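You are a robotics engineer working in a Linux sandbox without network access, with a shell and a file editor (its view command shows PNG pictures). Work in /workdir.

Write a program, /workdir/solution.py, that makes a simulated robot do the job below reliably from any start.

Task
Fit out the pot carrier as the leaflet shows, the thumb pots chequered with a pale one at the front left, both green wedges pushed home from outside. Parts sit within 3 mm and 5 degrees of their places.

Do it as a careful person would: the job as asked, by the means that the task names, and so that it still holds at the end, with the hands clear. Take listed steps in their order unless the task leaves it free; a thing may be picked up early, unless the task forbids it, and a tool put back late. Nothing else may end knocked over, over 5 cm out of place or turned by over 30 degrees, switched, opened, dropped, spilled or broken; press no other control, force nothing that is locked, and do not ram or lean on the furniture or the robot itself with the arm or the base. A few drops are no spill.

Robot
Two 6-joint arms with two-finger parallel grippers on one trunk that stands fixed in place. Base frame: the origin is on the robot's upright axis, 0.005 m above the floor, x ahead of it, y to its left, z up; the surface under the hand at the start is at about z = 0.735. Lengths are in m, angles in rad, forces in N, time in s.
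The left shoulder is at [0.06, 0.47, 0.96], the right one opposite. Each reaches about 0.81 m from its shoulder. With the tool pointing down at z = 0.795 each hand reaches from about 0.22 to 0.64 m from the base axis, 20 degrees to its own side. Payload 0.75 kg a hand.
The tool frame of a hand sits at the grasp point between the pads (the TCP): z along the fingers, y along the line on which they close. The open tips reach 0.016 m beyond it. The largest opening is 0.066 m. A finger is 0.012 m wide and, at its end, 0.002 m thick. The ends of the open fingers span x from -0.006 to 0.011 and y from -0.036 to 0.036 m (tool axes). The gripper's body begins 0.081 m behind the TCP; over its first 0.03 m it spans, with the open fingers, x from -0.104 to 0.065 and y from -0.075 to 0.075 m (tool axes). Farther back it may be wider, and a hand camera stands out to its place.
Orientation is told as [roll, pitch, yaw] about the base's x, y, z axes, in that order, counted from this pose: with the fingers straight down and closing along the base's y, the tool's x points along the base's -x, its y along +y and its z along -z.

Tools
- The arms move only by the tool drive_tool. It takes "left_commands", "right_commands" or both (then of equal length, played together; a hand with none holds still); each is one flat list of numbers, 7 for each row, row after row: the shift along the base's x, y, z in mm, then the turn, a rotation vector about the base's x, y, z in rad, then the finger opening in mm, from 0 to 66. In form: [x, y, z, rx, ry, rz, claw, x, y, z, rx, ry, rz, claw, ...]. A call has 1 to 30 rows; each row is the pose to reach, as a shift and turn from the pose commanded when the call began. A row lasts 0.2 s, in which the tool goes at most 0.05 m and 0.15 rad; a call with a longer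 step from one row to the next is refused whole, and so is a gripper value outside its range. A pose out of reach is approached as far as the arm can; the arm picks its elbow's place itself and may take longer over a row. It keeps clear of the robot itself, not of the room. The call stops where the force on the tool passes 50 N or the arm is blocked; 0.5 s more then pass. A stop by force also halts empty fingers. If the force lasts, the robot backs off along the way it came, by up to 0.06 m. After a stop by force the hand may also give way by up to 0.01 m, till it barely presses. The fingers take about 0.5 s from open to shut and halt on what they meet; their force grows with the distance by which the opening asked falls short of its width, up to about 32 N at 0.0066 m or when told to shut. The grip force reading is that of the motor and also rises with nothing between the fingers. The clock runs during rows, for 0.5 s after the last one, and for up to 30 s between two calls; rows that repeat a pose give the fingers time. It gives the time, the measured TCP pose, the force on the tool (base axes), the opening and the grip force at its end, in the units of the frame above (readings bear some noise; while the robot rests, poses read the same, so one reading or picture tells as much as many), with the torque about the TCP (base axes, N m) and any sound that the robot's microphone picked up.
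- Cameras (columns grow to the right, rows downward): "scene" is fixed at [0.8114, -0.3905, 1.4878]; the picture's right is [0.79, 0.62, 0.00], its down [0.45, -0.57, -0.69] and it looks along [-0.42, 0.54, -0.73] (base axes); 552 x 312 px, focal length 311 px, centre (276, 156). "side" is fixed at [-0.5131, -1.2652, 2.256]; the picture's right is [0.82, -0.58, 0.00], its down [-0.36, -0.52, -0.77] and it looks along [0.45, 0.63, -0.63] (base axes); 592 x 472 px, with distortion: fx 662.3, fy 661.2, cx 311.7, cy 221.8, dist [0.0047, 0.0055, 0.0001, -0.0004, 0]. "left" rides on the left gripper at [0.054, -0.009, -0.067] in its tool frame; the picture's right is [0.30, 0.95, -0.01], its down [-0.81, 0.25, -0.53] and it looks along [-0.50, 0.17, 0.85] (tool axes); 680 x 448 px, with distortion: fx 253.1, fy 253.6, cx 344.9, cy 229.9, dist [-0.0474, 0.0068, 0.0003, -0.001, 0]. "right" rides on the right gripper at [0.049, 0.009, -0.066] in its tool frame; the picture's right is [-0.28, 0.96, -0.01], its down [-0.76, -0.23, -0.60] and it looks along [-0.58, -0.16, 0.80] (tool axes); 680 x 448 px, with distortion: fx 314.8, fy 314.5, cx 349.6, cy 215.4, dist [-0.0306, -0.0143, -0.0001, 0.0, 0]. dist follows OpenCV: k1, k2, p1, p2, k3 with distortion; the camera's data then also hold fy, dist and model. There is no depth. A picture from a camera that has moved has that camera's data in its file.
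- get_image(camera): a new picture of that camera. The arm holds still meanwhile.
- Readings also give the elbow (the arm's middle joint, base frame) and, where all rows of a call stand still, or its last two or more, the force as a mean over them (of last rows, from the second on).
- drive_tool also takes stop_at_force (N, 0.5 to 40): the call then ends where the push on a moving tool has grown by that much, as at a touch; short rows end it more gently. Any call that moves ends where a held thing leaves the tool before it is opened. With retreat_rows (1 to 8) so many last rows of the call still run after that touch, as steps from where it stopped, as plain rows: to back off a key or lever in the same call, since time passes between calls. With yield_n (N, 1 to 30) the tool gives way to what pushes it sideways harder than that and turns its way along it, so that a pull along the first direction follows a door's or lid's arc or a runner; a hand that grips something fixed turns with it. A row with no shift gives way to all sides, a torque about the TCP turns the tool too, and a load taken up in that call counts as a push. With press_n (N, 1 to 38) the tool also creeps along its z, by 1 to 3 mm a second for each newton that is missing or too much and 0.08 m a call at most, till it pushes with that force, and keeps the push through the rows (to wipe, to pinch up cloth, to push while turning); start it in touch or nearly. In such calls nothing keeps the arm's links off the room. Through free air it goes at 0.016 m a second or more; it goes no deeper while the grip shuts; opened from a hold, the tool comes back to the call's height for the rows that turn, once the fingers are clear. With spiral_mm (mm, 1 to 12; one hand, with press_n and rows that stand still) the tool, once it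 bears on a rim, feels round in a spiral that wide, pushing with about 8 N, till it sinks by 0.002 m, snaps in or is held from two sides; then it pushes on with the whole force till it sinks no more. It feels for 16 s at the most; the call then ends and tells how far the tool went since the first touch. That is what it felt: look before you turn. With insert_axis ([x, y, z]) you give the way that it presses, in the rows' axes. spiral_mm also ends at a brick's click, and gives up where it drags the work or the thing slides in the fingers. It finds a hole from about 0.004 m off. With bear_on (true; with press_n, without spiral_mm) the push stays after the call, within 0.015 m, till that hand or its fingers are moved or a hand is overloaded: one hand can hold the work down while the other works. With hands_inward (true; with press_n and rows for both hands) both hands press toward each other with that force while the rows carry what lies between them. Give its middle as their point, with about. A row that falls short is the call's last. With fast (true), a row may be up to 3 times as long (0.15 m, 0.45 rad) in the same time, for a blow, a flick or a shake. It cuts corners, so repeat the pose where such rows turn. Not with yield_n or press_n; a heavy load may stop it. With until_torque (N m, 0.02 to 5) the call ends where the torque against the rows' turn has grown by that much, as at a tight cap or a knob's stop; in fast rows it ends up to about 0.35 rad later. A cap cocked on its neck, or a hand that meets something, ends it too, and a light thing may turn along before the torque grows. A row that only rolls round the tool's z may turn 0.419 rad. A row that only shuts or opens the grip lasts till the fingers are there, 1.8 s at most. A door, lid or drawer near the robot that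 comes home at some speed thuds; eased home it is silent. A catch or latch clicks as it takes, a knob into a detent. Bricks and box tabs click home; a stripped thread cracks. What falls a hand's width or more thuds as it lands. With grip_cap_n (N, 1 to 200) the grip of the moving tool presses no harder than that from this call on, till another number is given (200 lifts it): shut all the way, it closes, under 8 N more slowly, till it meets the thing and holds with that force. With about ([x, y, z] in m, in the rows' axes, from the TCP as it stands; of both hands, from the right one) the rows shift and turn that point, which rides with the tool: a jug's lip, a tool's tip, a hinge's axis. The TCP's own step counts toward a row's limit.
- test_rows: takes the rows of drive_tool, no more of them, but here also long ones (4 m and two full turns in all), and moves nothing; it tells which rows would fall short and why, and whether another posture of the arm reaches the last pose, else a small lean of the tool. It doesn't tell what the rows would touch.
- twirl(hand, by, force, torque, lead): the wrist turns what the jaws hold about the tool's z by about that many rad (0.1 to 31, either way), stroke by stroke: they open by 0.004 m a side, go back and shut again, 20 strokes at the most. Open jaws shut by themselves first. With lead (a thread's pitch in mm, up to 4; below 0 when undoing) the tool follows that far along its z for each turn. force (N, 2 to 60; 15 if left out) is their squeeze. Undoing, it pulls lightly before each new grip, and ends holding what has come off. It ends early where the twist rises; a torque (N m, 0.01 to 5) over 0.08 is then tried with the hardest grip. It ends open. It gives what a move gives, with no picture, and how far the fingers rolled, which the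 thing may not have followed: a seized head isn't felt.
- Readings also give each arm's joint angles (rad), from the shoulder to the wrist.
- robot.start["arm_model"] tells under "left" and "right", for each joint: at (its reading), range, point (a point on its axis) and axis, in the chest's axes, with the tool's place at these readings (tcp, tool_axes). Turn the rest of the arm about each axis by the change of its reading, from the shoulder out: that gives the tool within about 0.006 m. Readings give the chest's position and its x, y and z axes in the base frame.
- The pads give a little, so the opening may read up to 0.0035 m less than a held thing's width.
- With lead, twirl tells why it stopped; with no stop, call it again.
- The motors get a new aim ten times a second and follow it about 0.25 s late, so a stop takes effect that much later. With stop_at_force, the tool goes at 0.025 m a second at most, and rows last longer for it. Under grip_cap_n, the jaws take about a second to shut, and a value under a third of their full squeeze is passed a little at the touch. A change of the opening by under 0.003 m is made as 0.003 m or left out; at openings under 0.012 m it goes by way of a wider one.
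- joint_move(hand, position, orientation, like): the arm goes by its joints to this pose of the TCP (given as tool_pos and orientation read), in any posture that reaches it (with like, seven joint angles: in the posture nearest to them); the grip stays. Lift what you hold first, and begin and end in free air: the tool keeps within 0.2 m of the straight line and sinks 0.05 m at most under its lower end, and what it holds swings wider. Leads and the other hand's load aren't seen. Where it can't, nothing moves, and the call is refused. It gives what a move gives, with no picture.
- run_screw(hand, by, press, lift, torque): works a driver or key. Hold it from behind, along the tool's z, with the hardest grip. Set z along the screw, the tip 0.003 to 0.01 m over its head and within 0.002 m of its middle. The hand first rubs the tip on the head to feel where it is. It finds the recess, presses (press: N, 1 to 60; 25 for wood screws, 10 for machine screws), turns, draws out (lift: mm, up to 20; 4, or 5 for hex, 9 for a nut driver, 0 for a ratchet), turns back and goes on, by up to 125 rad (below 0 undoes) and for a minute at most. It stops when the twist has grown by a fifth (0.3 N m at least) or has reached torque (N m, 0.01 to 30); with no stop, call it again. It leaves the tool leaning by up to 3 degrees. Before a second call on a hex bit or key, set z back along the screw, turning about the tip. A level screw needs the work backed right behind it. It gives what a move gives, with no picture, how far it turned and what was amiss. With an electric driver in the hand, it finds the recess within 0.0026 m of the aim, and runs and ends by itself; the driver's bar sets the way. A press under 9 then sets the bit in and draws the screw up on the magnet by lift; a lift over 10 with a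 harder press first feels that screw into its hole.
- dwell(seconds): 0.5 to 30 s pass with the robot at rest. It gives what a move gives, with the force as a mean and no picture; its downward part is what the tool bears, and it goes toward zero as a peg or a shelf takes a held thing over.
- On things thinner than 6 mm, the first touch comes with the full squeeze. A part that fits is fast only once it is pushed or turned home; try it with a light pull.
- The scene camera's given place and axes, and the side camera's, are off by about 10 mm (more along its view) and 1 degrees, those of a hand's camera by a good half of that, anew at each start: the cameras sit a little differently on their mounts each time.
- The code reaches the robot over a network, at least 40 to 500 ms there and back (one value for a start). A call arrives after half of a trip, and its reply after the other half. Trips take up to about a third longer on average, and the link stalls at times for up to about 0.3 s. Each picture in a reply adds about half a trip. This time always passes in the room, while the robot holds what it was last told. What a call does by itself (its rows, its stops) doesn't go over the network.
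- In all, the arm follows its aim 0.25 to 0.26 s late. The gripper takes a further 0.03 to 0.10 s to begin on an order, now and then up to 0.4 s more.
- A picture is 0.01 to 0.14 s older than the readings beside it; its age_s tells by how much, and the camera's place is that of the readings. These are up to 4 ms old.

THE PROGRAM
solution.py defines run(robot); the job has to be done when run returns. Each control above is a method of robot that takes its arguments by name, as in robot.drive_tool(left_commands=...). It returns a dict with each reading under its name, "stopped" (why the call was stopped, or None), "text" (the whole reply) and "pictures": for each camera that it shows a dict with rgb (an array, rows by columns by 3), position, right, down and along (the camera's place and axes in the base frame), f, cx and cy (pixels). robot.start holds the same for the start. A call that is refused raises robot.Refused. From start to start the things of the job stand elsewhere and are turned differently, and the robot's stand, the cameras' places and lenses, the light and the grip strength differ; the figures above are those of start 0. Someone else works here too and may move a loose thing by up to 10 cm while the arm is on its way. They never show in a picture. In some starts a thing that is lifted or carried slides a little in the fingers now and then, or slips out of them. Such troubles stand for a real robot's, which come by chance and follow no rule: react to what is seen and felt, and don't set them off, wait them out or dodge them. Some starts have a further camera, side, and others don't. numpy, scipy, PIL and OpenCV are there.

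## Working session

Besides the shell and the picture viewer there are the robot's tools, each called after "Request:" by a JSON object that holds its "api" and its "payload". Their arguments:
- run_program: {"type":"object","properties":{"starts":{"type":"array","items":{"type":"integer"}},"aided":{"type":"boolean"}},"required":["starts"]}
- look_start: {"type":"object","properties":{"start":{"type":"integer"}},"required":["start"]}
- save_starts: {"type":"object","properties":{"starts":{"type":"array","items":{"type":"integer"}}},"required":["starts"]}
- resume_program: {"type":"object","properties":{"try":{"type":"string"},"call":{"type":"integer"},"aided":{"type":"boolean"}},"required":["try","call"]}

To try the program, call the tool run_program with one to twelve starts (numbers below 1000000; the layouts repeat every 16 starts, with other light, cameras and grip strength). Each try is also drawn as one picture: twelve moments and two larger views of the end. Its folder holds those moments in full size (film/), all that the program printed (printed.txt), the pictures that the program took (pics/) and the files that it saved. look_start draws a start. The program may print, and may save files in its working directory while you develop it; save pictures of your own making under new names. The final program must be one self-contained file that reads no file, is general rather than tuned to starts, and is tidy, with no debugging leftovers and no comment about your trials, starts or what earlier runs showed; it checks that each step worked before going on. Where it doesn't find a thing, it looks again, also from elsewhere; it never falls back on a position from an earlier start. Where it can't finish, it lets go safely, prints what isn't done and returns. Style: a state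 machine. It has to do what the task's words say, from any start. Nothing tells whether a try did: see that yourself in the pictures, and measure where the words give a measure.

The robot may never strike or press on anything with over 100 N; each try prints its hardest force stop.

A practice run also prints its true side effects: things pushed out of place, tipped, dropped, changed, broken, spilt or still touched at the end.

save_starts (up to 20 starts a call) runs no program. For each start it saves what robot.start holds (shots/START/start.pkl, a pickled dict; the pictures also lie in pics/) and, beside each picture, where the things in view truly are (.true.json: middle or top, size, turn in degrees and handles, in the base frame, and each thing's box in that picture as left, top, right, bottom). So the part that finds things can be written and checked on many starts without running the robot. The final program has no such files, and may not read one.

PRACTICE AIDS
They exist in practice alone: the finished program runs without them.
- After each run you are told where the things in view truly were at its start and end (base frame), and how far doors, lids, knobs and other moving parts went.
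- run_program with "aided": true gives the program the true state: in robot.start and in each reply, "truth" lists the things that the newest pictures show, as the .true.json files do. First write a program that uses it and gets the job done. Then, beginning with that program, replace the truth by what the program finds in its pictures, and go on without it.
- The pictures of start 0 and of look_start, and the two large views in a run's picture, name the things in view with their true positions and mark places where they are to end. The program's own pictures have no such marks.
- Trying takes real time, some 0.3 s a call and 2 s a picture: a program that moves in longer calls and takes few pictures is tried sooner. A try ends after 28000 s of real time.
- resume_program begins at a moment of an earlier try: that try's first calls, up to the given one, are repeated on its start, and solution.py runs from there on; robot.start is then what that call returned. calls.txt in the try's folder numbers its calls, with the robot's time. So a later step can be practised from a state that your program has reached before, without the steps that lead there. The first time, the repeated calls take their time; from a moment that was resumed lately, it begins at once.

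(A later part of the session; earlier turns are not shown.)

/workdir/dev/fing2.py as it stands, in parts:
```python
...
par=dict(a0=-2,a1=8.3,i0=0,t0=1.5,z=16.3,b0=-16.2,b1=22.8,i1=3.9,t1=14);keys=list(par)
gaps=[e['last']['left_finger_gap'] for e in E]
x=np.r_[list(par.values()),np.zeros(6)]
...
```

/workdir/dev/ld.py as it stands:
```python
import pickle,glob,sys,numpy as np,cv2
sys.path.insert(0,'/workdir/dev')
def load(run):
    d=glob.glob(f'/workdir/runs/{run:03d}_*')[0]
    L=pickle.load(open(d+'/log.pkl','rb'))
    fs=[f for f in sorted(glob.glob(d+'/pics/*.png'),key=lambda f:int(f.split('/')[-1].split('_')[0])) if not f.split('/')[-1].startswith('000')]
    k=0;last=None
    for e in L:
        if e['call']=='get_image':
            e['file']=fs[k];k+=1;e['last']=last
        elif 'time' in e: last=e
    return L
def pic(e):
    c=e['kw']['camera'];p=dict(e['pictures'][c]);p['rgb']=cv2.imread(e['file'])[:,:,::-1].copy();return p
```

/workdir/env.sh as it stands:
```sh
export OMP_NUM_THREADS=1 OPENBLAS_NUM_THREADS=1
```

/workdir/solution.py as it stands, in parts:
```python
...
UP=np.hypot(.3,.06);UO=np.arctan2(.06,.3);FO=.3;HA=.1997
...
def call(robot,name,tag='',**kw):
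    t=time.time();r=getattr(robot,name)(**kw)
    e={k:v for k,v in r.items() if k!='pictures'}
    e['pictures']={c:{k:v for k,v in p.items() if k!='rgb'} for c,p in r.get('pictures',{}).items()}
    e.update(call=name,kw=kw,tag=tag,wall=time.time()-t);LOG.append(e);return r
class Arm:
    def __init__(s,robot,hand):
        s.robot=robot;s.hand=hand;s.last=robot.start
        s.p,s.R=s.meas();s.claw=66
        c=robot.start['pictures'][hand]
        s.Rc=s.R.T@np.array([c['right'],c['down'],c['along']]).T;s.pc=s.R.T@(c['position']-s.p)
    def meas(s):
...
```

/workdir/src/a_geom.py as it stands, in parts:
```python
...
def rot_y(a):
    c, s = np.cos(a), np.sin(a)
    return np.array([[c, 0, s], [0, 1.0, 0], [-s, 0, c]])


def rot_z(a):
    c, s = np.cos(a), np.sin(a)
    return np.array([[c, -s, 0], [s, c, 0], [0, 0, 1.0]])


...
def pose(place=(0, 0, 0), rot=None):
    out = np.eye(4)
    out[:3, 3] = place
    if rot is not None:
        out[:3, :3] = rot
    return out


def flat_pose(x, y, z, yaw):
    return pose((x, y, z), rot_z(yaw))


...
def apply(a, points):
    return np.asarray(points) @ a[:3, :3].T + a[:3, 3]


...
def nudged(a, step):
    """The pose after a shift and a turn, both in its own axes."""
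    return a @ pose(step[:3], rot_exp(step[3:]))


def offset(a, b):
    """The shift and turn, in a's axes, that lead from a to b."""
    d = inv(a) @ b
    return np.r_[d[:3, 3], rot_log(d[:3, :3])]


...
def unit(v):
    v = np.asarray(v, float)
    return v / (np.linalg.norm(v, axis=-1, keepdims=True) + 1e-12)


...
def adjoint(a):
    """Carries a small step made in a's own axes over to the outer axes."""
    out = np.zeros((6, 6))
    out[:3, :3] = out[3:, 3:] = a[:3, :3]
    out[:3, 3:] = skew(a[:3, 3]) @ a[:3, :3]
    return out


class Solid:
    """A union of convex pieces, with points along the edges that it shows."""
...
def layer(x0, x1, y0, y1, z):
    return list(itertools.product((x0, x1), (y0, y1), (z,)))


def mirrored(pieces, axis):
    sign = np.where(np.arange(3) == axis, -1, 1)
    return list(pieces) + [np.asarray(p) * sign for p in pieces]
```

```bash
cd /workdir; . env.sh; cat > src/b_parts.py <<'E'


# ---------------------------------------------------------------- drawings of the parts (mm)

PITCH = 62.0
FLOOR = 7.8
RIM = 39.3
POST_IN, POST_OUT = 129.5, 139.3
SHOULDER_TOP, TENON_TOP = 124.8, 156.5
HANDLE_THICK = 11.8
DIVIDER_HIGH = 29.5
POT_RIM = 62.6
WEDGE_NECK = -5.8


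def carrier_solid():
    """x runs along the carrier, and the sign's holder is on the front, at -y."""
    quarter = [
        box(0, POST_IN, 62.1, 67.4, FLOOR, RIM),
        box(124.1, POST_IN, 0, 62.1, FLOOR, RIM),
        box(4.75, PITCH - 4.75, 58.2, 62.1, FLOOR, RIM),
        box(PITCH + 4.75, 124.1, 58.2, 62.1, FLOOR, RIM),
        box(120.2, 124.1, 4.75, 58.2, FLOOR, RIM),
        box(POST_IN, POST_OUT, 4.7, 10, 136.4, 147.3),
    ]
    end = [
        box(POST_IN, POST_OUT, -15.8, 15.8, 0, SHOULDER_TOP),
        box(POST_IN, POST_OUT, -10, 10, SHOULDER_TOP, 136.4),
        box(POST_IN, POST_OUT, -10, 10, 147.3, 154.4) + layer(131.4, 137.4, -8, 8, TENON_TOP),
        box(30.9, 39, -73.1, -67.4, 0, RIM),
        box(25.1, 39, -76.9, -73.1, 0, RIM),
    ]
    bottom = box(-POST_IN, POST_IN, -67.4, 67.4, 0, FLOOR)
    return Solid([bottom] + mirrored(mirrored(quarter, 1) + end, 0))


def long_divider_solid():
    teeth = [box(4.75, PITCH - 4.75, -3.9, 3.9, 14.3, DIVIDER_HIGH),
             box(PITCH + 4.75, 123.2, -3.9, 3.9, 14.3, DIVIDER_HIGH)]
    return Solid([box(-123.2, 123.2, -3.9, 3.9, 0, 14.3)] + mirrored(teeth, 0), 0.7)


def short_divider_solid():
    feet = mirrored([box(4.75, 61.2, -3.9, 3.9, 0, 15.3)], 0)
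    return Solid([box(-61.2, 61.2, -3.9, 3.9, 15.3, DIVIDER_HIGH)] + feet, 0.7)


def pot_solid():
    """A tapered square tube with horns and feet; its keyholes look along x."""
    def half(z):
        return 15.3 + 0.086 * z, 16.3 + 0.086 * z

    def end_wall(z, corner=None):
        a, b = half(z)
        return layer(a - 3.5, a, -b if corner is None else b - corner, b, z)

    def side_wall(z, corner=None):
        a, b = half(z)
        return layer(3.5 - a if corner is None else a - corner, a - 3.5, b - 3.5, b, z)

    corner = [end_wall(POT_RIM, 6.7) + end_wall(68.6, 3.0), end_wall(0, 3.0) + end_wall(5, 7.4),
              side_wall(POT_RIM, 10.3) + side_wall(68.6, 5.5),
              side_wall(0, 4.5) + side_wall(5, 7.3)]
    return Solid(mirrored([end_wall(5) + end_wall(POT_RIM)], 0)
                 + mirrored([side_wall(5) + side_wall(POT_RIM)], 1)
                 + mirrored(mirrored(corner, 0), 1))


def handle_solid():
    end = [box(140.4, 167.6, -16.9, 16.9, 0, HANDLE_THICK)]
    end += mirrored([box(128.4, 140.4, 10.75, 16.9, 0, HANDLE_THICK)], 1)
    return Solid([box(-128.4, 128.4, -16.9, 16.9, 0, HANDLE_THICK)] + mirrored(end, 0))


def wedge_solid():
    """The point is at +x."""
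    point = list(itertools.product((21.3,), (-2.1, 2.1), (1.8, 7.0)))
    return Solid([box(-21.3, WEDGE_NECK, -9.8, 9.8, 0, 8.8),
                  box(WEDGE_NECK, 15.3, -3.95, 3.95, 0, 8.8) + point], 0.6)


FINGER_END = layer(-1.7, 8.4, -0.1, 0.3, 16.5) + layer(-16.1, 22.9, 4.0, 11.1, -26)
FINGER_ROOT = (layer(-16.1, 22.9, 4.0, 11.1, -26) + layer(-25, 32, 6, 20, -48)
               + layer(-25, 32, 6, 23, -62))


def finger_pair(pieces, gap):
    return mirrored([np.array(p) + (0, gap / MM / 2, 0) for p in pieces], 1)


SOLIDS = {
    "carrier": carrier_solid(),
    "long divider": long_divider_solid(),
    "short divider": short_divider_solid(),
    "sign": Solid([box(-30, 30, -1.95, 1.95, 0, 55.8)], 0.7),
    "pot": pot_solid(),
    "handle": handle_solid(),
    "wedge": wedge_solid(),
}


# ---------------------------------------------------------------- arm kinematics

DOWN = np.diag([-1.0, 1.0, -1.0])
UPPER_ARM, UPPER_BEND = np.hypot(0.3, 0.06), np.arctan2(0.06, 0.3)
FOREARM, WRIST_TO_TOOL = 0.3, 0.1997


def read_pose(reply, hand):
    turn = Rotation.from_euler("xyz", reply[hand + "_orientation"]).as_matrix()
    return pose(reply[hand + "_tool_pos"], turn @ DOWN)


class Chain:
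    """Waist, shoulder, elbow and a roll-pitch-roll wrist."""

    def __init__(self, start, hand):
        model = start["arm_model"][hand]
        self.shoulder = np.add(start["chest position"], model["point"][1])
        self.low, self.high = np.array(model["range"])[[0, 1, 3, 4, 5, 6]].T

    def links(self, q):
        """Each joint's axis and a point on it, and the tool's pose."""
        waist = rot_z(q[0])
        fore = waist @ rot_y(q[1] + q[2])
        rolled = fore @ rot_z(q[3])
        tool = rolled @ rot_y(q[4]) @ rot_z(q[5])
        elbow = self.shoulder + waist @ rot_y(q[1] + UPPER_BEND)[:, 2] * UPPER_ARM
        wrist = elbow + fore[:, 2] * FOREARM
        axes = np.array([UP, waist[:, 1], waist[:, 1], fore[:, 2], rolled[:, 1], tool[:, 2]])
        points = np.array([self.shoulder, self.shoulder, elbow, wrist, wrist, wrist])
        return axes, points, pose(wrist + tool[:, 2] * WRIST_TO_TOOL, tool)

    def tool(self, q):
        return self.links(q)[2]

    def joints(self, tool):
        """The angles for a pose; for one out of reach, those of the stretched arm."""
        wrist = tool[:3, 3] - tool[:3, 2] * WRIST_TO_TOOL - self.shoulder
        cos_elbow = (wrist @ wrist - UPPER_ARM ** 2 - FOREARM ** 2) / (2 * UPPER_ARM * FOREARM)
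        elbow = np.arccos(np.clip(cos_elbow, -1, 1))
        waist = np.arctan2(wrist[1], wrist[0])
        upper = (np.arctan2(np.hypot(*wrist[:2]), wrist[2])
                 - np.arctan2(FOREARM * np.sin(elbow), UPPER_ARM + FOREARM * np.cos(elbow)))
        m = (rot_z(waist) @ rot_y(upper + elbow)).T @ tool[:3, :3]
        return np.array([waist, upper - UPPER_BEND, elbow + UPPER_BEND,
                         np.arctan2(m[1, 2], m[0, 2]), np.arccos(np.clip(m[2, 2], -1, 1)),
                         np.arctan2(m[2, 1], -m[2, 0])])
E
cat > src/c_vision.py <<'E'


# ---------------------------------------------------------------- pictures

BINS = 8


def oriented_edges(colour, cap=0.07):
    """For each of BINS directions, how strongly the colour changes that way and no other."""
    logs = np.log(colour + 25)
    gx, gy = cv2.Sobel(logs, -1, 1, 0, scale=1 / 8), cv2.Sobel(logs, -1, 0, 1, scale=1 / 8)
    ones = np.ones((1, 3), np.float32)
    xx, xy, yy = (cv2.transform(p, ones) for p in (gx * gx, gx * gy, gy * gy))
    maps = []
    for angle in np.arange(BINS) * np.pi / BINS:
        c, s = float(np.cos(angle)), float(np.sin(angle))
        across = np.maximum(xx * (c * c) + xy * (2 * c * s) + yy * (s * s), 0)
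        lead = np.sqrt(across) - 1.5 * np.sqrt(np.maximum(xx + yy - across, 0))
        maps.append(np.clip((lead - 0.015) / cap, 0, 1))
    return maps


def bin_of(normals):
    return np.round(np.arctan2(normals[..., 1], normals[..., 0]) / np.pi * BINS).astype(int) % BINS


class Picture:
    """One picture of a hand camera, with its lens and what in it has the table's colour."""

    def __init__(self, data, hand, table_hue=None):
        rgb = np.asarray(data["rgb"], np.float32)
        self.hand = hand
        self.size = np.array(rgb.shape[1::-1])
        self.focal = np.array([data["f"], data.get("fy", data["f"])])
        self.centre = np.array([data["cx"], data["cy"]]) - 0.5
        self.dist = np.array(data.get("dist", np.zeros(5)), float)
        self.camera = self.blocked = None
        self.colour = cv2.GaussianBlur(rgb, (0, 0), 0.6)
        self.soft = cv2.GaussianBlur(rgb, (0, 0), 1.1)
        self.grain = 1.5 * np.median(np.abs(self.colour - self.soft)[::3, ::3]) + 0.1
        logs = np.log(self.soft + 8)
        self.red, self.yellow = logs[..., 0] - logs[..., 1], logs[..., 1] - logs[..., 2]
        self.table_hue = table_hue or self._table_hue()
        cool = np.clip((self.table_hue[0] + 0.25 - self.red) / 0.1, 0, 1)
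        green = np.clip((self.yellow - self.table_hue[1] - 0.17) / 0.1, 0, 1)
        lit = np.clip((self.soft[..., 1] - 15) / 15, 0, 1)
        self.table, self.green = cool * (1 - green) * lit, cool * green * lit
        self._edge_maps = {}

    def _table_hue(self):
        lit = self.soft[..., 1] > 45
        cool = lit & (self.red < np.percentile(self.red[lit], 10) + 0.17)
        return float(np.median(self.red[cool])), float(np.median(self.yellow[cool]))

    def project(self, points):
        """Pixels of points that are given in the camera's axes."""
        z = np.maximum(points[..., 2], 1e-3)
        x, y = points[..., 0] / z, points[..., 1] / z
        rr = np.minimum(x * x + y * y, 3.5)
        k1, k2, p1, p2, k3 = (float(k) for k in self.dist)
        gain = 1 + rr * (k1 + rr * (k2 + rr * k3))
        bent = 2 * np.clip(p1 * y + p2 * x, -0.02, 0.02)
        return (np.stack([x * (gain + bent) + p2 * rr, y * (gain + bent) + p1 * rr], -1)
                * self.focal + self.centre)

    def pixels(self, world_points):
        return self.project(apply(inv(self.camera), world_points))

    def rays(self, pixels):
        """Directions in the camera's axes."""
        flat = ((np.reshape(pixels, (-1, 1, 2)) - self.centre) / self.focal).astype(float)
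        flat = cv2.undistortPoints(flat, np.eye(3), self.dist)[:, 0]
        return np.c_[flat, np.ones(len(flat))]

    def inside(self, pixels, margin=4):
        return ((pixels > margin) & (pixels < self.size - 1 - margin)).all(-1)

    @staticmethod
    def sample(image, pixels):
        grid = np.asarray(pixels, np.float32)
        flat = grid.ndim == 2
        out = cv2.remap(image, grid[None] if flat else grid, None, cv2.INTER_LINEAR,
                        borderMode=cv2.BORDER_REPLICATE)
        return out[0] if flat else out

    def edge_maps(self, blur):
        if 0 not in self._edge_maps:
            self._edge_maps[0] = oriented_edges(self.soft)
        if blur not in self._edge_maps:
            kernel = np.ones((2 * int(blur * 0.6) + 1,) * 2, np.uint8)
            self._edge_maps[blur] = np.array([cv2.GaussianBlur(cv2.dilate(m, kernel), (0, 0), blur)
                                              for m in self._edge_maps[0]])
        return self._edge_maps[blur]

    def steps_across(self, pixels, normals, reach):
        """Colour steps along each normal: their distances and how sure each is.

        The normals point out of the part, so a step with table behind it is not the part's.
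        """
        at = np.arange(-reach - 2, reach + 1.01, 0.5)
        lines = pixels[:, None] + normals[:, None] * at[:, None]
        side = normals[:, None, ::-1] * (1, -1)
        colour = sum(self.sample(self.colour, lines + k * side) for k in (-1.3, 0, 1.3)) / 3
        slope = np.linalg.norm(colour[:, 2:] - colour[:, :-2], axis=2)
        before, peak, after = slope[:, 2:-2], slope[:, 3:-1], slope[:, 4:]
        level = colour[:, 4:-2].mean(2) + 25
        sure = np.clip((peak - 2.2 * self.grain - 0.025 * level) / (0.13 * level), 0, 1)
        sure *= (peak >= before) & (peak > after)
        sure *= 1 - 0.9 * self.sample(self.table, lines[:, :-6])
        places = at[4:-2] + 0.25 * np.clip((before - after) / (before - 2 * peak + after - 1e-6),
                                           -1, 1)
        best = np.argsort(-sure, axis=1)[:, :4]
        return np.take_along_axis(places, best, 1), np.take_along_axis(sure, best, 1)


# ---------------------------------------------------------------- fitting a solid to a picture

class EdgeFit:
    """Fits one solid to one picture.

    A step has seven numbers: a shift and a turn in the solid's own axes, and a change of scale.
    """

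    PIXEL_VARIANCE = 0.7 ** 2

    def __init__(self, picture, solid, seen_as, scale, screens=(), usable=None):
        self.picture, self.solid, self.seen_as, self.scale = picture, solid, seen_as, scale
        self.screens = screens
        self.usable = np.ones(len(solid.points), bool) if usable is None else usable
        self.step = np.zeros(7)
        self.share = self.merit = 0.0
        self.chosen = self._visible(self.step)
        self.count = len(self.chosen)
        self.information, self.pull = np.zeros((7, 7)), np.zeros(7)

    def _placed(self, step, chosen):
        place, scale = nudged(self.seen_as, step[:6]), self.scale + step[6]
        points = apply(place, self.solid.points[chosen] * scale)
        pixels = self.picture.project(points)
        along = self.solid.along[chosen] @ place[:3, :3].T
        return place, scale, points, pixels, self.picture.project(points + along * MM) - pixels

    def _visible(self, step, most=420):
        solid, chosen = self.solid, np.flatnonzero(self.usable)
        place, scale, points, pixels, along = self._placed(step, chosen)
        density = solid.rank[chosen] / (np.linalg.norm(along, axis=1) + 1e-9)
        shown = self.picture.inside(pixels) & (points[:, 2] > 0.02) & (density < 0.45)
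        if shown.sum() > 3 * most:
            shown &= density < np.sort(density[shown])[3 * most]
        chosen, points, density = chosen[shown], points[shown], density[shown]
        lifted = solid.points[chosen] + solid.outward[chosen] * 0.1 * MM
        free = solid.hit(inv(place)[:3, 3] / scale, lifted) > 1
        for other, other_place, other_scale, grown in self.screens:
            back, rest = inv(other_place), np.flatnonzero(free)
            nearer = points[rest] - unit(points[rest]) * (1.5 * MM + 2 * grown)
            free[rest] = other.hit(back[:3, 3] / other_scale, apply(back, nearer) / other_scale,
                                   grown) > 1
        return chosen[free][np.argsort(density[free])[:most]]

    def _linearised(self, step, chosen):
        """Pixels, outward normals, and how far a step moves each pixel along its normal."""
        place, scale, points, pixels, along = self._placed(step, chosen)
        normals = unit(along[:, ::-1] * (-1, 1))
        moved = self.picture.project(points[:, None] + place[:3, :3].T * 1e-5) - pixels[:, None]
        slope = (moved * normals[:, None]).sum(2) / 1e-5
        sign = np.where((slope * self.solid.outward[chosen]).sum(1) < 0, -1, 1)[:, None]
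        slope, own = slope * sign, self.solid.points[chosen]
        rows = np.c_[slope, np.cross(own * scale, slope), (slope * own).sum(1)]
        return pixels, normals * sign, rows

    def _rough_scores(self, steps, chosen, bins, blur):
        own = (self.solid.points[chosen] * (self.scale + steps[:, 6, None, None]))
        turns = self.seen_as[:3, :3] @ Rotation.from_rotvec(steps[:, 3:6]).as_matrix()
        points = own @ turns.transpose(0, 2, 1) + apply(self.seen_as, steps[:, :3])[:, None]
        pixels = self.picture.project(points.astype(np.float32))
        at = np.clip(pixels + 0.5, 0, self.picture.size - 1).astype(int)
        return self.picture.edge_maps(blur)[bins, at[..., 1], at[..., 0]].mean(1)

    def _search(self, spread, rows, normals):
        """A few distinct steps within the spread at which edges line up roughly."""
        random = np.random.default_rng(0)
        chosen, bins = self.chosen[:110], bin_of(normals[:110])
        root = np.linalg.cholesky(spread)
        sizes, axes = np.linalg.svd(rows @ root / np.sqrt(len(rows)), full_matrices=False)[1:]
        root = root @ axes.T
        blurs = [b for b in (5, 2.5, 1.2) if b < sizes[0] * 0.7] or [1.2]
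        number = int(np.clip(25 * np.prod(np.maximum(1, 1.5 * sizes / blurs[0])), 150, 4000))
        tries = random.normal(size=(number, 7)) * np.where(sizes > 0.4 * blurs[0], 1.3, 0.2)
        for blur in np.repeat(blurs, 2):
            scores = (self._rough_scores(tries @ root.T, chosen, bins, blur)
                      - 0.002 * (tries ** 2).sum(1))
            tries, kept = tries[np.argsort(-scores)[:200]], []
            while len(tries) and len(kept) < 8:
                kept.append(tries[0])
                tries = tries[np.linalg.norm((tries - tries[0]) * sizes, axis=1) > 1.3 * blur]
            jolts = random.normal(size=(40, 1, 7)) * np.minimum(0.45 * blur / (sizes + 1e-9), 0.5)
            jolts[0] = 0
            tries = (np.array(kept) + jolts).reshape(-1, 7)
        return np.array(kept[:3]) @ root.T

    def _refined(self, step, stiffness, first_reach):
        chosen = self._visible(step) if step.any() else self.chosen
        if len(chosen) < 12:
            return None
        for reach, widths in ((first_reach, (first_reach / 2, first_reach / 3, 1.0)),
                              (2.5, (0.9, 0.7, 0.7))):
            pixels, normals, rows = self._linearised(step, chosen)
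            places, sure = self.picture.steps_across(pixels, normals, reach)
            change, each = np.zeros(7), np.arange(len(rows))
            for width in widths:
                misses = places - (rows @ change)[:, None]
                weights = sure / (1 + (misses / width) ** 2) ** 2
                best = weights.argmax(1)
                weighted = rows.T * weights[each, best] / self.PIXEL_VARIANCE
                information = weighted @ rows
                pull = weighted @ places[each, best]
                change = np.linalg.solve(information + stiffness, pull - stiffness @ step)
            pull = pull + information @ step
            step = step + change
        misses = places - (rows @ change)[:, None]
        share = (np.minimum(1, 4 * sure) * np.clip(2 - np.abs(misses) / 0.7, 0, 1)).max(1).mean()
        merit = share - step @ stiffness @ step / (60 + 2 * len(chosen))
        return merit, share, step, information, pull, len(chosen)

    def solve(self, spread):
        """Finds the best step, given the covariance of the steps that are to be expected."""
        if self.count < 12:
            return self
        spread = spread + np.eye(7) * 1e-11
        _, normals, rows = self._linearised(np.zeros(7), self.chosen)
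        doubt = np.percentile(np.sqrt(((rows @ spread) * rows).sum(1)), 90)
        starts = [np.zeros(7)] + (list(self._search(spread, rows, normals)) if doubt > 1.6 else [])
        stiffness = np.linalg.inv(spread)
        found = [f for f in (self._refined(s, stiffness, 4.0) for s in starts) if f]
        if found:
            (self.merit, self.share, self.step, self.information, self.pull,
             self.count) = max(found, key=lambda f: f[0])
        return self
E
cat > src/d_world.py <<'E'


# ---------------------------------------------------------------- what is known of the scene

def doubt(shift, turn):
    """Covariance of a pose from standard deviations in mm and degrees."""
    return np.diag(np.r_[np.ones(3) * shift * MM, np.ones(3) * turn * DEG] ** 2)


class Body:
    """A thing whose pose is kept relative to what it rests on or is held by."""

    def __init__(self, kind, parent, local, slots):
        self.kind, self.parent, self.local, self.slots = kind, parent, local, slots
        self.solid = SOLIDS.get(kind)
        self.share = None
        self.misses = 0
        self.shade = None

    @property
    def place(self):
        return self.local if self.parent is None else self.parent.place @ self.local

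    def motion(self, size):
        """How the body moves in the base frame with each number of the filter's state."""
        out = np.zeros((6, size)) if self.parent is None else self.parent.motion(size)
        out[:, self.slots] += adjoint(self.place)
        return out

    def correct(self, change):
        self.local = nudged(self.local, change[self.slots])


class Hand:
    """Where a hand truly is: its readings, put right by the errors found so far."""

    ERRORS = np.r_[0.015, 0.015, 0.015, 0.04, 0.04, 0.04, np.full(7, 0.008),
                   np.full(3, 0.001), 0.003, 0.003]
    DRIFT = doubt(0.7, 0.12)
    NOISE = doubt(0.2, 0.06)

    def __init__(self, start, name, scene):
        self.name, self.chain = name, Chain(start, name)
        self.gap = start[name + "_finger_gap"]
        self.read = read_pose(start, name)
        self.q = self.chain.joints(self.read)
        self.told_mount = inv(self.read) @ told_camera(start["pictures"][name])
        self.errors, self.drift, self.noise = np.zeros(len(self.ERRORS)), np.zeros(6), np.zeros(6)
        self.error_slots = scene.grow(np.diag(self.ERRORS ** 2))
        self.drift_slots, self.noise_slots = scene.grow(self.DRIFT), scene.grow(self.NOISE)
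        self.camera = Body("camera", self, self.told_mount, scene.grow(doubt(4, 0.4)))
        self.table_hue = None
        self.place = self.true_pose(self.read)

    def _joint_errors(self, q):
        """What each error adds to each joint: an offset, and sag under the links' weight."""
        axes, _, tool = self.chain.links(q)
        upper, fore = np.sin(q[1] + UPPER_BEND), np.sin(q[1] + q[2])
        hand = axes @ np.array([-tool[1, 2], tool[0, 2], 0])
        sag = np.zeros((6, 7))
        sag[1, :3], sag[2, 3:5] = (upper, fore, hand[1]), (fore, hand[2])
        sag[3, 5], sag[4, 6] = hand[3], hand[4]
        return np.c_[np.eye(6), sag]

    def true_pose(self, read):
        q, foot = self.chain.joints(read), pose(self.chain.shoulder)
        tool = self.chain.tool(q + self._joint_errors(q) @ self.errors[:13])
        return nudged(nudged(foot, np.r_[self.errors[13:], 0]) @ inv(foot) @ tool,
                      self.drift + self.noise)

    def reading_for(self, place):
        """What the arm reads when the tool truly is at this pose."""
        read = place
        for _ in range(4):
            read = read @ inv(self.true_pose(read)) @ place
        return read

    def motion(self, size):
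        axes, points, _ = self.chain.links(self.q)
        screws = np.c_[np.cross(points, axes), axes].T
        out = np.zeros((6, size))
        out[:, self.error_slots] = np.c_[screws @ self._joint_errors(self.q),
                                         adjoint(pose(self.chain.shoulder))[:, :5]]
        out[:, self.drift_slots] = out[:, self.noise_slots] = adjoint(self.place)
        return out

    def correct(self, change):
        self.errors = self.errors + change[self.error_slots]
        self.drift = self.drift + change[self.drift_slots]
        self.noise = self.noise + change[self.noise_slots]
        self.camera.correct(change)
        self.place = self.true_pose(self.read)


def told_camera(data):
    u, _, vt = np.linalg.svd(np.array([data["right"], data["down"], data["along"]]).T)
    return pose(data["position"], u @ vt)


FINGER = Solid([FINGER_END, FINGER_ROOT], 20)
MODEL_DOUBT = np.diag(np.r_[np.full(3, 0.1 * MM), np.full(3, 0.04 * DEG), 0.001] ** 2)


class Scene:
    """A Kalman filter over the parts' poses, their common scale and the arms' errors."""

    def __init__(self, start):
        self.spread = np.zeros((0, 0))
        self.scale, self.scale_slot = 0.965, self.grow(np.eye(1) * 0.03 ** 2)
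        self.hands = {name: Hand(start, name, self) for name in HANDS}
        self.table = Body("table", None, pose((0, 0, 0.742)), self.grow(doubt((0, 0, 8), 0)))
        self.bodies = []
        self.spare_slots = []

    @property
    def table_z(self):
        return self.table.local[2, 3]

    def grow(self, spread):
        old, more = len(self.spread), len(spread)
        self.spread = np.pad(self.spread, (0, more))
        self.spread[old:, old:] = spread
        return slice(old, old + more)

    def _fade(self, slots, keep, fresh):
        self.spread[slots] *= keep
        self.spread[:, slots] *= keep
        self.spread[slots, slots] += (1 - keep ** 2) * fresh

    def of_kind(self, kind):
        return [b for b in self.bodies if b.kind == kind]

    def add(self, kind, place, spread, parent=None):
        parent = parent or self.table
        slots = self.spare_slots.pop() if self.spare_slots else self.grow(spread)
        self._fade(slots, 0, spread)
        self.bodies.append(Body(kind, parent, inv(parent.place) @ place, slots))
        return self.bodies[-1]

    def remove(self, body):
        if body in self.bodies:
            self.bodies.remove(body)
            self.spare_slots.append(body.slots)

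    def put(self, body, parent, place, spread):
        """The body now goes with this parent, at about this pose."""
        body.parent, body.local, body.misses = parent, inv(parent.place) @ place, 0
        self._fade(body.slots, 0, spread)

    def loosen(self, body, spread):
        self.spread[body.slots, body.slots] += spread

    def set_reading(self, name, read):
        hand = self.hands[name]
        way = offset(hand.read, read)
        keep = np.exp(-np.linalg.norm(way[:3]) / 0.4 - np.linalg.norm(way[3:]) / 1.5)
        self._fade(hand.drift_slots, keep, hand.DRIFT)
        self._fade(hand.noise_slots, 0, hand.NOISE)
        hand.drift, hand.noise = hand.drift * keep, np.zeros(6)
        hand.read, hand.q = read, hand.chain.joints(read)
        hand.place = hand.true_pose(read)

    def _rows(self, body, other):
        """How the state moves the body, in its own axes, against the other."""
        size = len(self.spread)
        rows = np.zeros((7, size))
        rows[:6] = adjoint(inv(body.place)) @ (body.motion(size) - other.motion(size))
        rows[6, self.scale_slot] = body.kind in SOLIDS
        return rows

    def doubt_between(self, body, other):
        rows = self._rows(body, other)
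        return rows @ self.spread @ rows.T

    def absorb(self, body, camera, fit):
        rows = self._rows(body, camera)
        shared = self.spread @ rows.T
        gain = shared @ np.linalg.inv(np.eye(7) + fit.information @ (rows @ shared + MODEL_DOUBT))
        change = gain @ fit.pull
        self.spread -= gain @ fit.information @ shared.T
        self.spread = (self.spread + self.spread.T) / 2
        self.scale += change[self.scale_slot][0]
        for thing in [self.table, *self.hands.values(), *self.bodies]:
            thing.correct(change)

    def finger_screens(self, hand, grown):
        """The two fingers, as the solids that hide things from this hand's camera."""
        to_camera = inv(hand.camera.local)
        left = pose((0, hand.gap / 2, 0))
        right = flat_pose(6.8 * MM, -hand.gap / 2, 0, np.pi)
        return [(FINGER, to_camera @ side, 1.0, grown) for side in (left, right)]

    def edge_fit(self, picture, solid, place, skip=None):
        to_camera = inv(picture.camera)
        screens = [(b.solid, to_camera @ b.place, self.scale, 0.0)
                   for b in self.bodies if b is not skip]
        return EdgeFit(picture, solid, to_camera @ place, self.scale, picture.fingers + screens)

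    def take_in(self, name, data):
        """Makes a Picture of a camera's data; these also tell where the arm reads itself."""
        hand = self.hands[name]
        self.set_reading(name, told_camera(data) @ inv(hand.told_mount))
        picture = Picture(data, name, hand.table_hue)
        picture.camera, picture.fingers = hand.camera.place, self.finger_screens(hand, 0.6 * MM)
        return picture

    def see_fingers(self, picture):
        """Finds how the camera sits on its hand from the fingers in its picture."""
        hand = self.hands[picture.hand]
        solid = Solid(finger_pair([FINGER_END], hand.gap))
        fingers = self.add("fingers", hand.place, doubt(0.15, 0.15), hand)
        fit = EdgeFit(picture, solid, inv(hand.camera.local), 1.0,
                      usable=solid.points[:, 2] > solid.low[2] + 0.5 * MM)
        fit.solve(self.doubt_between(fingers, hand.camera))
        if fit.share > 0.45:
            self.absorb(fingers, hand.camera, fit)
        self.remove(fingers)
        picture.camera, picture.fingers = hand.camera.place, self.finger_screens(hand, 0.6 * MM)
        return fit

    def see(self, picture, body, more=None):
        """Fits a known body: True if it is there, False if not, None if it can't be told."""
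        camera = self.hands[picture.hand].camera
        fit = self.edge_fit(picture, body.solid, body.place, body)
        body.share = None
        if fit.count < 25:
            return None
        spread = self.doubt_between(body, camera)
        if more is not None:
            spread[:6, :6] += more
        body.share, body.fit = fit.solve(spread).share, fit
        if fit.share < 0.5 + 5 / fit.count:
            return False
        if more is not None:
            self.loosen(body, more)
        self.absorb(body, camera, fit)
        picture.camera = camera.place
        return True
E
cat > dev/build.py <<'E'
import glob,sys
def source(extra=()):
    return ''.join(open(f).read() for f in sorted(glob.glob('/workdir/src/*.py'))+list(extra))
if __name__=='__main__':
    open('/workdir/dev/lib.py','w').write(source())
    if len(sys.argv)>1: open('/workdir/solution.py','w').write(source([a for a in sys.argv[1:] if a!='final']))
E
python3 dev/build.py; cat > dev/t_fing.py <<'E'
import sys,pickle,time;sys.path.insert(0,'dev')
from lib import *
np.set_printoptions(suppress=True,linewidth=200)
ims=[]
for s in list(range(18))+[19,32]:
    st=pickle.load(open(f'shots/{s}/start.pkl','rb'));sc=Scene(st)
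    for h in HANDS:
        t=time.time();p=sc.take_in(h,st['pictures'][h]);f=sc.see_fingers(p);H=sc.hands[h]
        print(s,h[0],'%.2f'%f.share,(offset(H.told_mount,H.camera.local)*1000).round(0),np.round(p.table_hue,2),'%.1f'%p.grain,end=' | ')
        if s in(1,4,8,9,12,13) and h=='left':
            im=np.clip(p.colour*1.3,0,255).astype(np.uint8);g=np.stack(np.meshgrid(np.arange(680),np.arange(448)),-1);r=p.rays(g);m=np.zeros(len(r),bool)
            for S,T,k,gr in p.fingers: m|=S.hit(inv(T)[:3,3],apply(inv(T),r),gr)<1
            im[p.table>.5]=(0,0,90);im[p.green>.5]=(0,255,0)
            cv2.drawContours(im,cv2.findContours(m.reshape(448,680).astype(np.uint8),1,1)[0],-1,(255,0,255),2);ims.append(cv2.resize(im,None,fx=.7,fy=.7,interpolation=cv2.INTER_AREA))
    print('%.2f'%(time.time()-t))
cv2.imwrite('v/a.png',np.vstack([np.hstack(ims[:3]),np.hstack(ims[3:])])[:,:,::-1])
E
python3 dev/t_fing.py
```

```text
0 l 0.67 [ -2.   1.   6. -12.  -6.  -3.] [-0.29  0.05] 0.9 | 0 r 0.55 [ 1. -5. -1. -7.  7.  3.] [-0.24  0.01] 1.3 | 0.13
1 l 0.62 [ 8. -3.  4.  1.  5.  3.] [-0.37  0.15] 0.6 | 1 r 0.53 [  0.   3.   3.  -8. -13.   1.] [-0.33  0.19] 0.6 | 0.11
2 l 0.62 [ 3. -1.  6. -5.  1. -9.] [-0.35 -0.01] 0.5 | 2 r 0.69 [  2.  -5.  -2. -16.  16.  -9.] [-0.26 -0.06] 0.6 | 0.11
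3 l 0.58 [ -1.  -1.  -3. -25.  -5.  -6.] [-0.28  0.08] 0.8 | 3 r 0.61 [ -0.   4.   8. -17.   2.  10.] [-0.28  0.01] 1.2 | 0.11
4 l 0.50 [-5. -2.  3. -8.  1. -9.] [-0.32  0.13] 0.6 | 4 r 0.44 [0. 0. 0. 0. 0. 0.] [-0.46  0.17] 1.3 | 0.11
5 l 0.62 [-1.  9.  2. -2.  4. -4.] [-0.29  0.06] 0.5 | 5 r 0.59 [ -2.  -3.  -4. -17.   3.   2.] [-0.14  0.1 ] 0.8 | 0.10
6 l 0.63 [  4.   0.  -6. -16.  -4.   3.] [-0.3   0.07] 1.2 | 6 r 0.65 [ 3.  0.  8. -1. -4.  9.] [-0.28  0.01] 1.0 | 0.11
7 l 0.52 [ 2.  1.  7. -8. -0. -5.] [-0.29  0.11] 0.8 | 7 r 0.56 [  0.  -1. -12. -12.  -3.   3.] [-0.24  0.03] 0.6 | 0.11
8 l 0.51 [ -1.  -0.  10. -13.   7.  -3.] [-0.26  0.11] 0.5 | 8 r 0.62 [  2.  -4.  -3. -17.   0.   9.] [-0.22  0.13] 0.7 | 0.11
9 l 0.61 [ 5.  4. -1. -1. -5. -1.] [-0.18  0.04] 1.3 | 9 r 0.65 [  5.  -3.   6. -26.  -1.   6.] [-0.21 -0.  ] 0.6 | 0.11
10 l 0.61 [ 1. -6.  8. -7. -6. -4.] [-0.33  0.08] 0.6 | 10 r 0.50 [  5.   1.  -7.  -6. -10.   9.] [-0.21  0.02] 0.6 | 0.11
11 l 0.63 [  2.  -1.   1. -10.   3.  -5.] [-0.35 -0.14] 0.7 | 11 r 0.58 [ 4.  3. -4. -7.  2.  8.] [-0.27 -0.02] 0.7 | 0.10
12 l 0.53 [-0. -2. 13. -8. -1. -8.] [-0.22 -0.02] 0.7 | 12 r 0.68 [ -4.  -2.   2. -20.  -2.  14.] [-0.28  0.  ] 0.8 | 0.11
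13 l 0.69 [  2.  -2.  -4. -23.  -2.  -8.] [-0.42  0.05] 0.7 | 13 r 0.52 [  1.   4.   9. -11.   9.   4.] [-0.34  0.07] 0.8 | 0.11
14 l 0.64 [-1.  0. -1. -6. 11. -3.] [-0.19  0.07] 0.9 | 14 r 0.70 [  2.  -2.   3. -12.  -2.   4.] [-0.16 -0.08] 1.1 | 0.11
15 l 0.62 [ 4. -2. -2. -6. -0.  0.] [-0.23 -0.01] 0.7 | 15 r 0.68 [  4.  -3.   7. -13.   6.  -4.] [-0.23  0.01] 0.5 | 0.10
16 l 0.50 [ -0.  -1.  10. -14.  10.  -7.] [-0.42  0.1 ] 0.8 | 16 r 0.57 [ -4.  -2.  -3. -15.   7.   3.] [-0.47  0.16] 0.7 | 0.10
17 l 0.65 [  0.   0.   2. -14.  -7.  -3.] [-0.41  0.14] 0.5 | 17 r 0.58 [ -4.  -2.  10. -16.   8.  -4.] [-0.24  0.12] 0.6 | 0.10
19 l 0.73 [ -4.  -3.  -2. -23.  -1. -11.] [-0.26  0.08] 0.8 | 19 r 0.64 [  6.   2.  -9. -13.   1.   2.] [-0.12  0.05] 0.6 | 0.11
32 l 0.70 [ -2.  -2.  -3. -12.  -1.  -2.] [-0.32  0.06] 0.5 | 32 r 0.60 [  4.   5.  -2. -17.   5.   8.] [-0.3   0.13] 1.0 | 0.10
```

View /workdir/v/a.png

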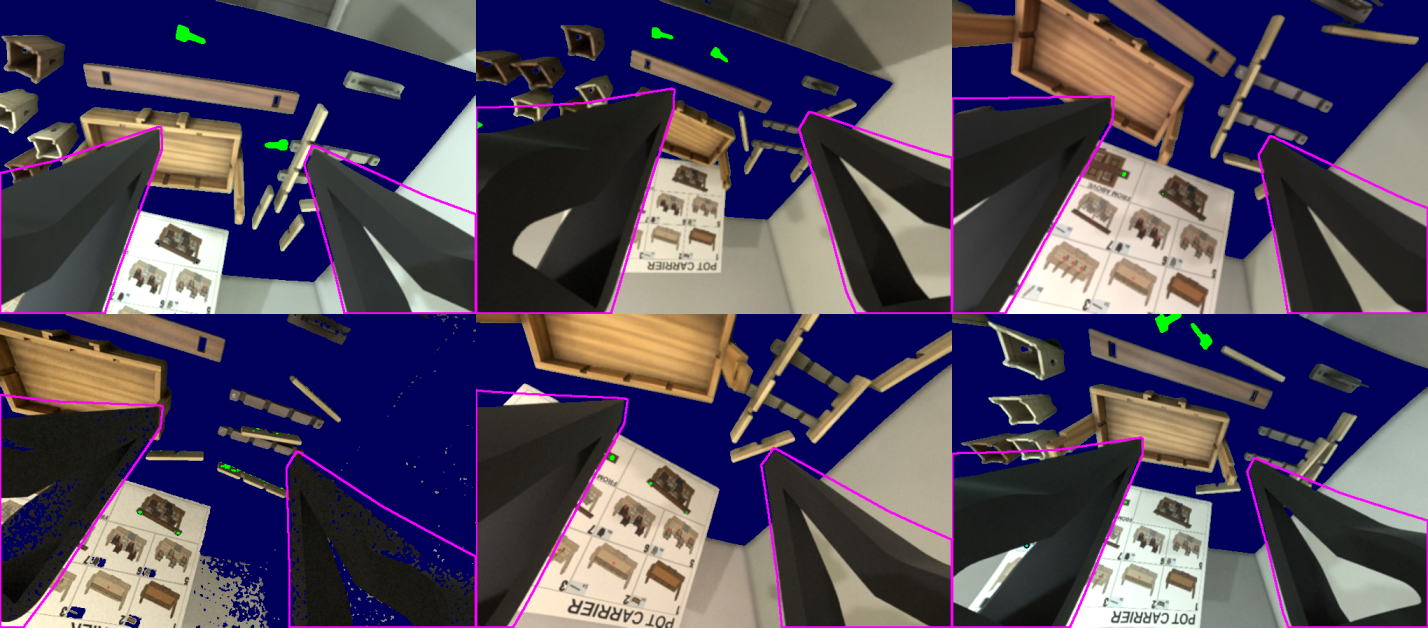

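```bash
cd /workdir; . env.sh
python3 - <<'E'
s=open('src/c_vision.py').read()
a=s.index("        self.table_hue = table_hue or");b=s.index("        lit = np.clip((self.soft")
s=s[:a]+'''        self.table_hue = table_hue or self._table_hue()
        red, yellow, grey = self.table_hue
        cool = np.clip((0.72 - (self.red - red) / max(grey - red, 0.1)) / 0.25, 0, 1)
        green = np.clip((self.yellow - yellow - 0.17) / 0.1, 0, 1)
'''+s[b:]
a=s.index("    def _table_hue");b=s.index("    def project")
s=s[:a]+'''    def _table_hue(self):
        """The table's hue, as the least red in view, and the redness of plain grey."""
        level = self.soft[..., 1]
        lit = level > 40
        cool = lit & (self.red < np.percentile(self.red[lit], 10) + 0.09)
        red, yellow = float(np.median(self.red[cool])), float(np.median(self.yellow[cool]))
        plain = (level > 70) & (self.red > red + 0.1)
        plain &= self.yellow <= np.percentile(self.yellow[plain], 25) + 0.05
        return red, yellow, float(np.median(self.red[plain]))

'''+s[b:]
open('src/c_vision.py','w').write(s)
E
python3 dev/build.py; cat > dev/fing3.py <<'E'
import sys,pickle,time;sys.path.insert(0,'dev')
from lib import *
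import ld
from scipy.sparse import lil_matrix
np.set_printoptions(suppress=True,linewidth=200)
D=[]
for s in list(range(18))+[19,32]:
    st=pickle.load(open(f'shots/{s}/start.pkl','rb'));sc=Scene(st)
    for h in HANDS:
        p=sc.take_in(h,st['pictures'][h]);f=sc.see_fingers(p);H=sc.hands[h];ps=[(p,H.gap)]
        if s==0 and h=='left': ps+=[(Picture(ld.pic(e),h,p.table_hue),e['last']['left_finger_gap']) for e in ld.load(3) if 'file' in e and e['tag']=='finger'][:5]
        if f.share>.45: D.append((H.told_mount,offset(H.told_mount,H.camera.local),ps))
        print(np.round(p.table_hue,2)[[0,2]],end='')
def fing(x): return layer(x[0],x[1],x[2],x[2]+.4,x[3])+[(a,y,-26) for a,y in((x[4],x[6]),(x[5],x[6]),(x[4],x[7]),(x[5],x[7]))]
x=np.array([-1.7,8.4,-.1,16.5,-16.1,22.9,4,11.1]);C=np.array([d[1] for d in D]);n=len(x)
for r in (4,4,3,3,2,2,2,2,2,2):
    N=n+6*len(D);H=np.zeros((N,N));g=np.zeros(N);sh=[]
    for k,(X,_,ps) in enumerate(D):
        idx=np.r_[:n,n+6*k:n+6*k+6];W=1/np.array([.004]*3+[.007]*3)**2;H[idx[n:],idx[n:]]+=W;g[idx[n:]]-=W*C[k]
        for p,gap in ps:
            S=Solid(finger_pair([fing(x)],gap));T=inv(nudged(X,C[k]))
            f=EdgeFit(p,S,T,1.,usable=S.points[:,2]>-.0255);i=f.chosen;uv,nr,_=f._linearised(np.zeros(7),i)
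            pl,su=p.steps_across(uv,nr,r);w=su**2/(1+(pl/(r*.4))**2)**2;b=w.argmax(1);w=w.max(1)/.5;d=pl[np.arange(len(b)),b];J=[];sh.append(np.mean(w>.5))
            for j in range(n):
                c=np.concatenate(finger_pair([fing(x+np.eye(n)[j]*.01)],gap))*MM;P=c[S.ends[i,0]]*(1-S.shares[i])+c[S.ends[i,1]]*S.shares[i]
                J.append(((p.project(apply(T,P))-uv)*nr).sum(1)/.01)
            for j in range(6): J.append(((p.project(apply(inv(nudged(X,C[k]+np.eye(6)[j]*1e-5)),S.points[i]))-uv)*nr).sum(1)/1e-5)
            J=np.array(J);H[np.ix_(idx,idx)]+=(J*w)@J.T;g[idx]+=(J*w)@d
    a=np.zeros(N);a[[0,1,4,5]]=[1,1,-1,-1];H+=np.outer(a,a)*.01;H[:n,:n]+=np.eye(n)*.1
    dx=np.linalg.solve(H,g);x=x+dx[:n];C+=dx[n:].reshape(-1,6)
print();print(x.round(2),np.sqrt(np.diag(np.linalg.inv(H)))[:n].round(2),np.mean(sh));print((C.mean(0)*1e3).round(1),(C.std(0)*1e3).round(1),(C[:2]*1e3).round(1))
E
python3 dev/fing3.py
```

```text
[-0.29 -0.02][-0.24  0.05][-0.37 -0.06][-0.33  0.02][-0.35 -0.08][-0.26 -0.  ][-0.28  0.08][-0.29  0.08][-0.32  0.03][-0.46 -0.04][-0.29 -0.01][-0.14  0.07][-0.3  0. ][-0.28  0.04][-0.29 -0.04][-0.24  0.01][-0.26  0.06][-0.23  0.04][-0.18  0.01][-0.21  0.03][-0.33  0.02][-0.21  0.11][-0.35 -0.05][-0.27  0.02][-0.22  0.08][-0.28  0.04][-0.42 -0.06][-0.35  0.02][-0.2   0.07][-0.16  0.14][-0.23  0.06][-0.24  0.06][-0.42 -0.  ][-0.47 -0.04][-0.41 -0.06][-0.24  0.08][-0.26  0.06][-0.12  0.15][-0.33  0.05][-0.31  0.04]
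[ -0.3   10.04   0.03  16.14 -14.91  23.38   4.     9.5 ] [0.6  0.6  0.03 0.63 0.64 0.63 0.07 0.16] 0.5384972103539556
[ 1.   0.  -0.1  0.4  2.2 -0.5] [2.9 2.9 6.  9.2 5.3 7.8] [[-1.5  1.3  3.9  3.9 -3.  -1. ]
 [ 0.7 -5.2 -2.7 -6.2  5.1  3.8]]
```

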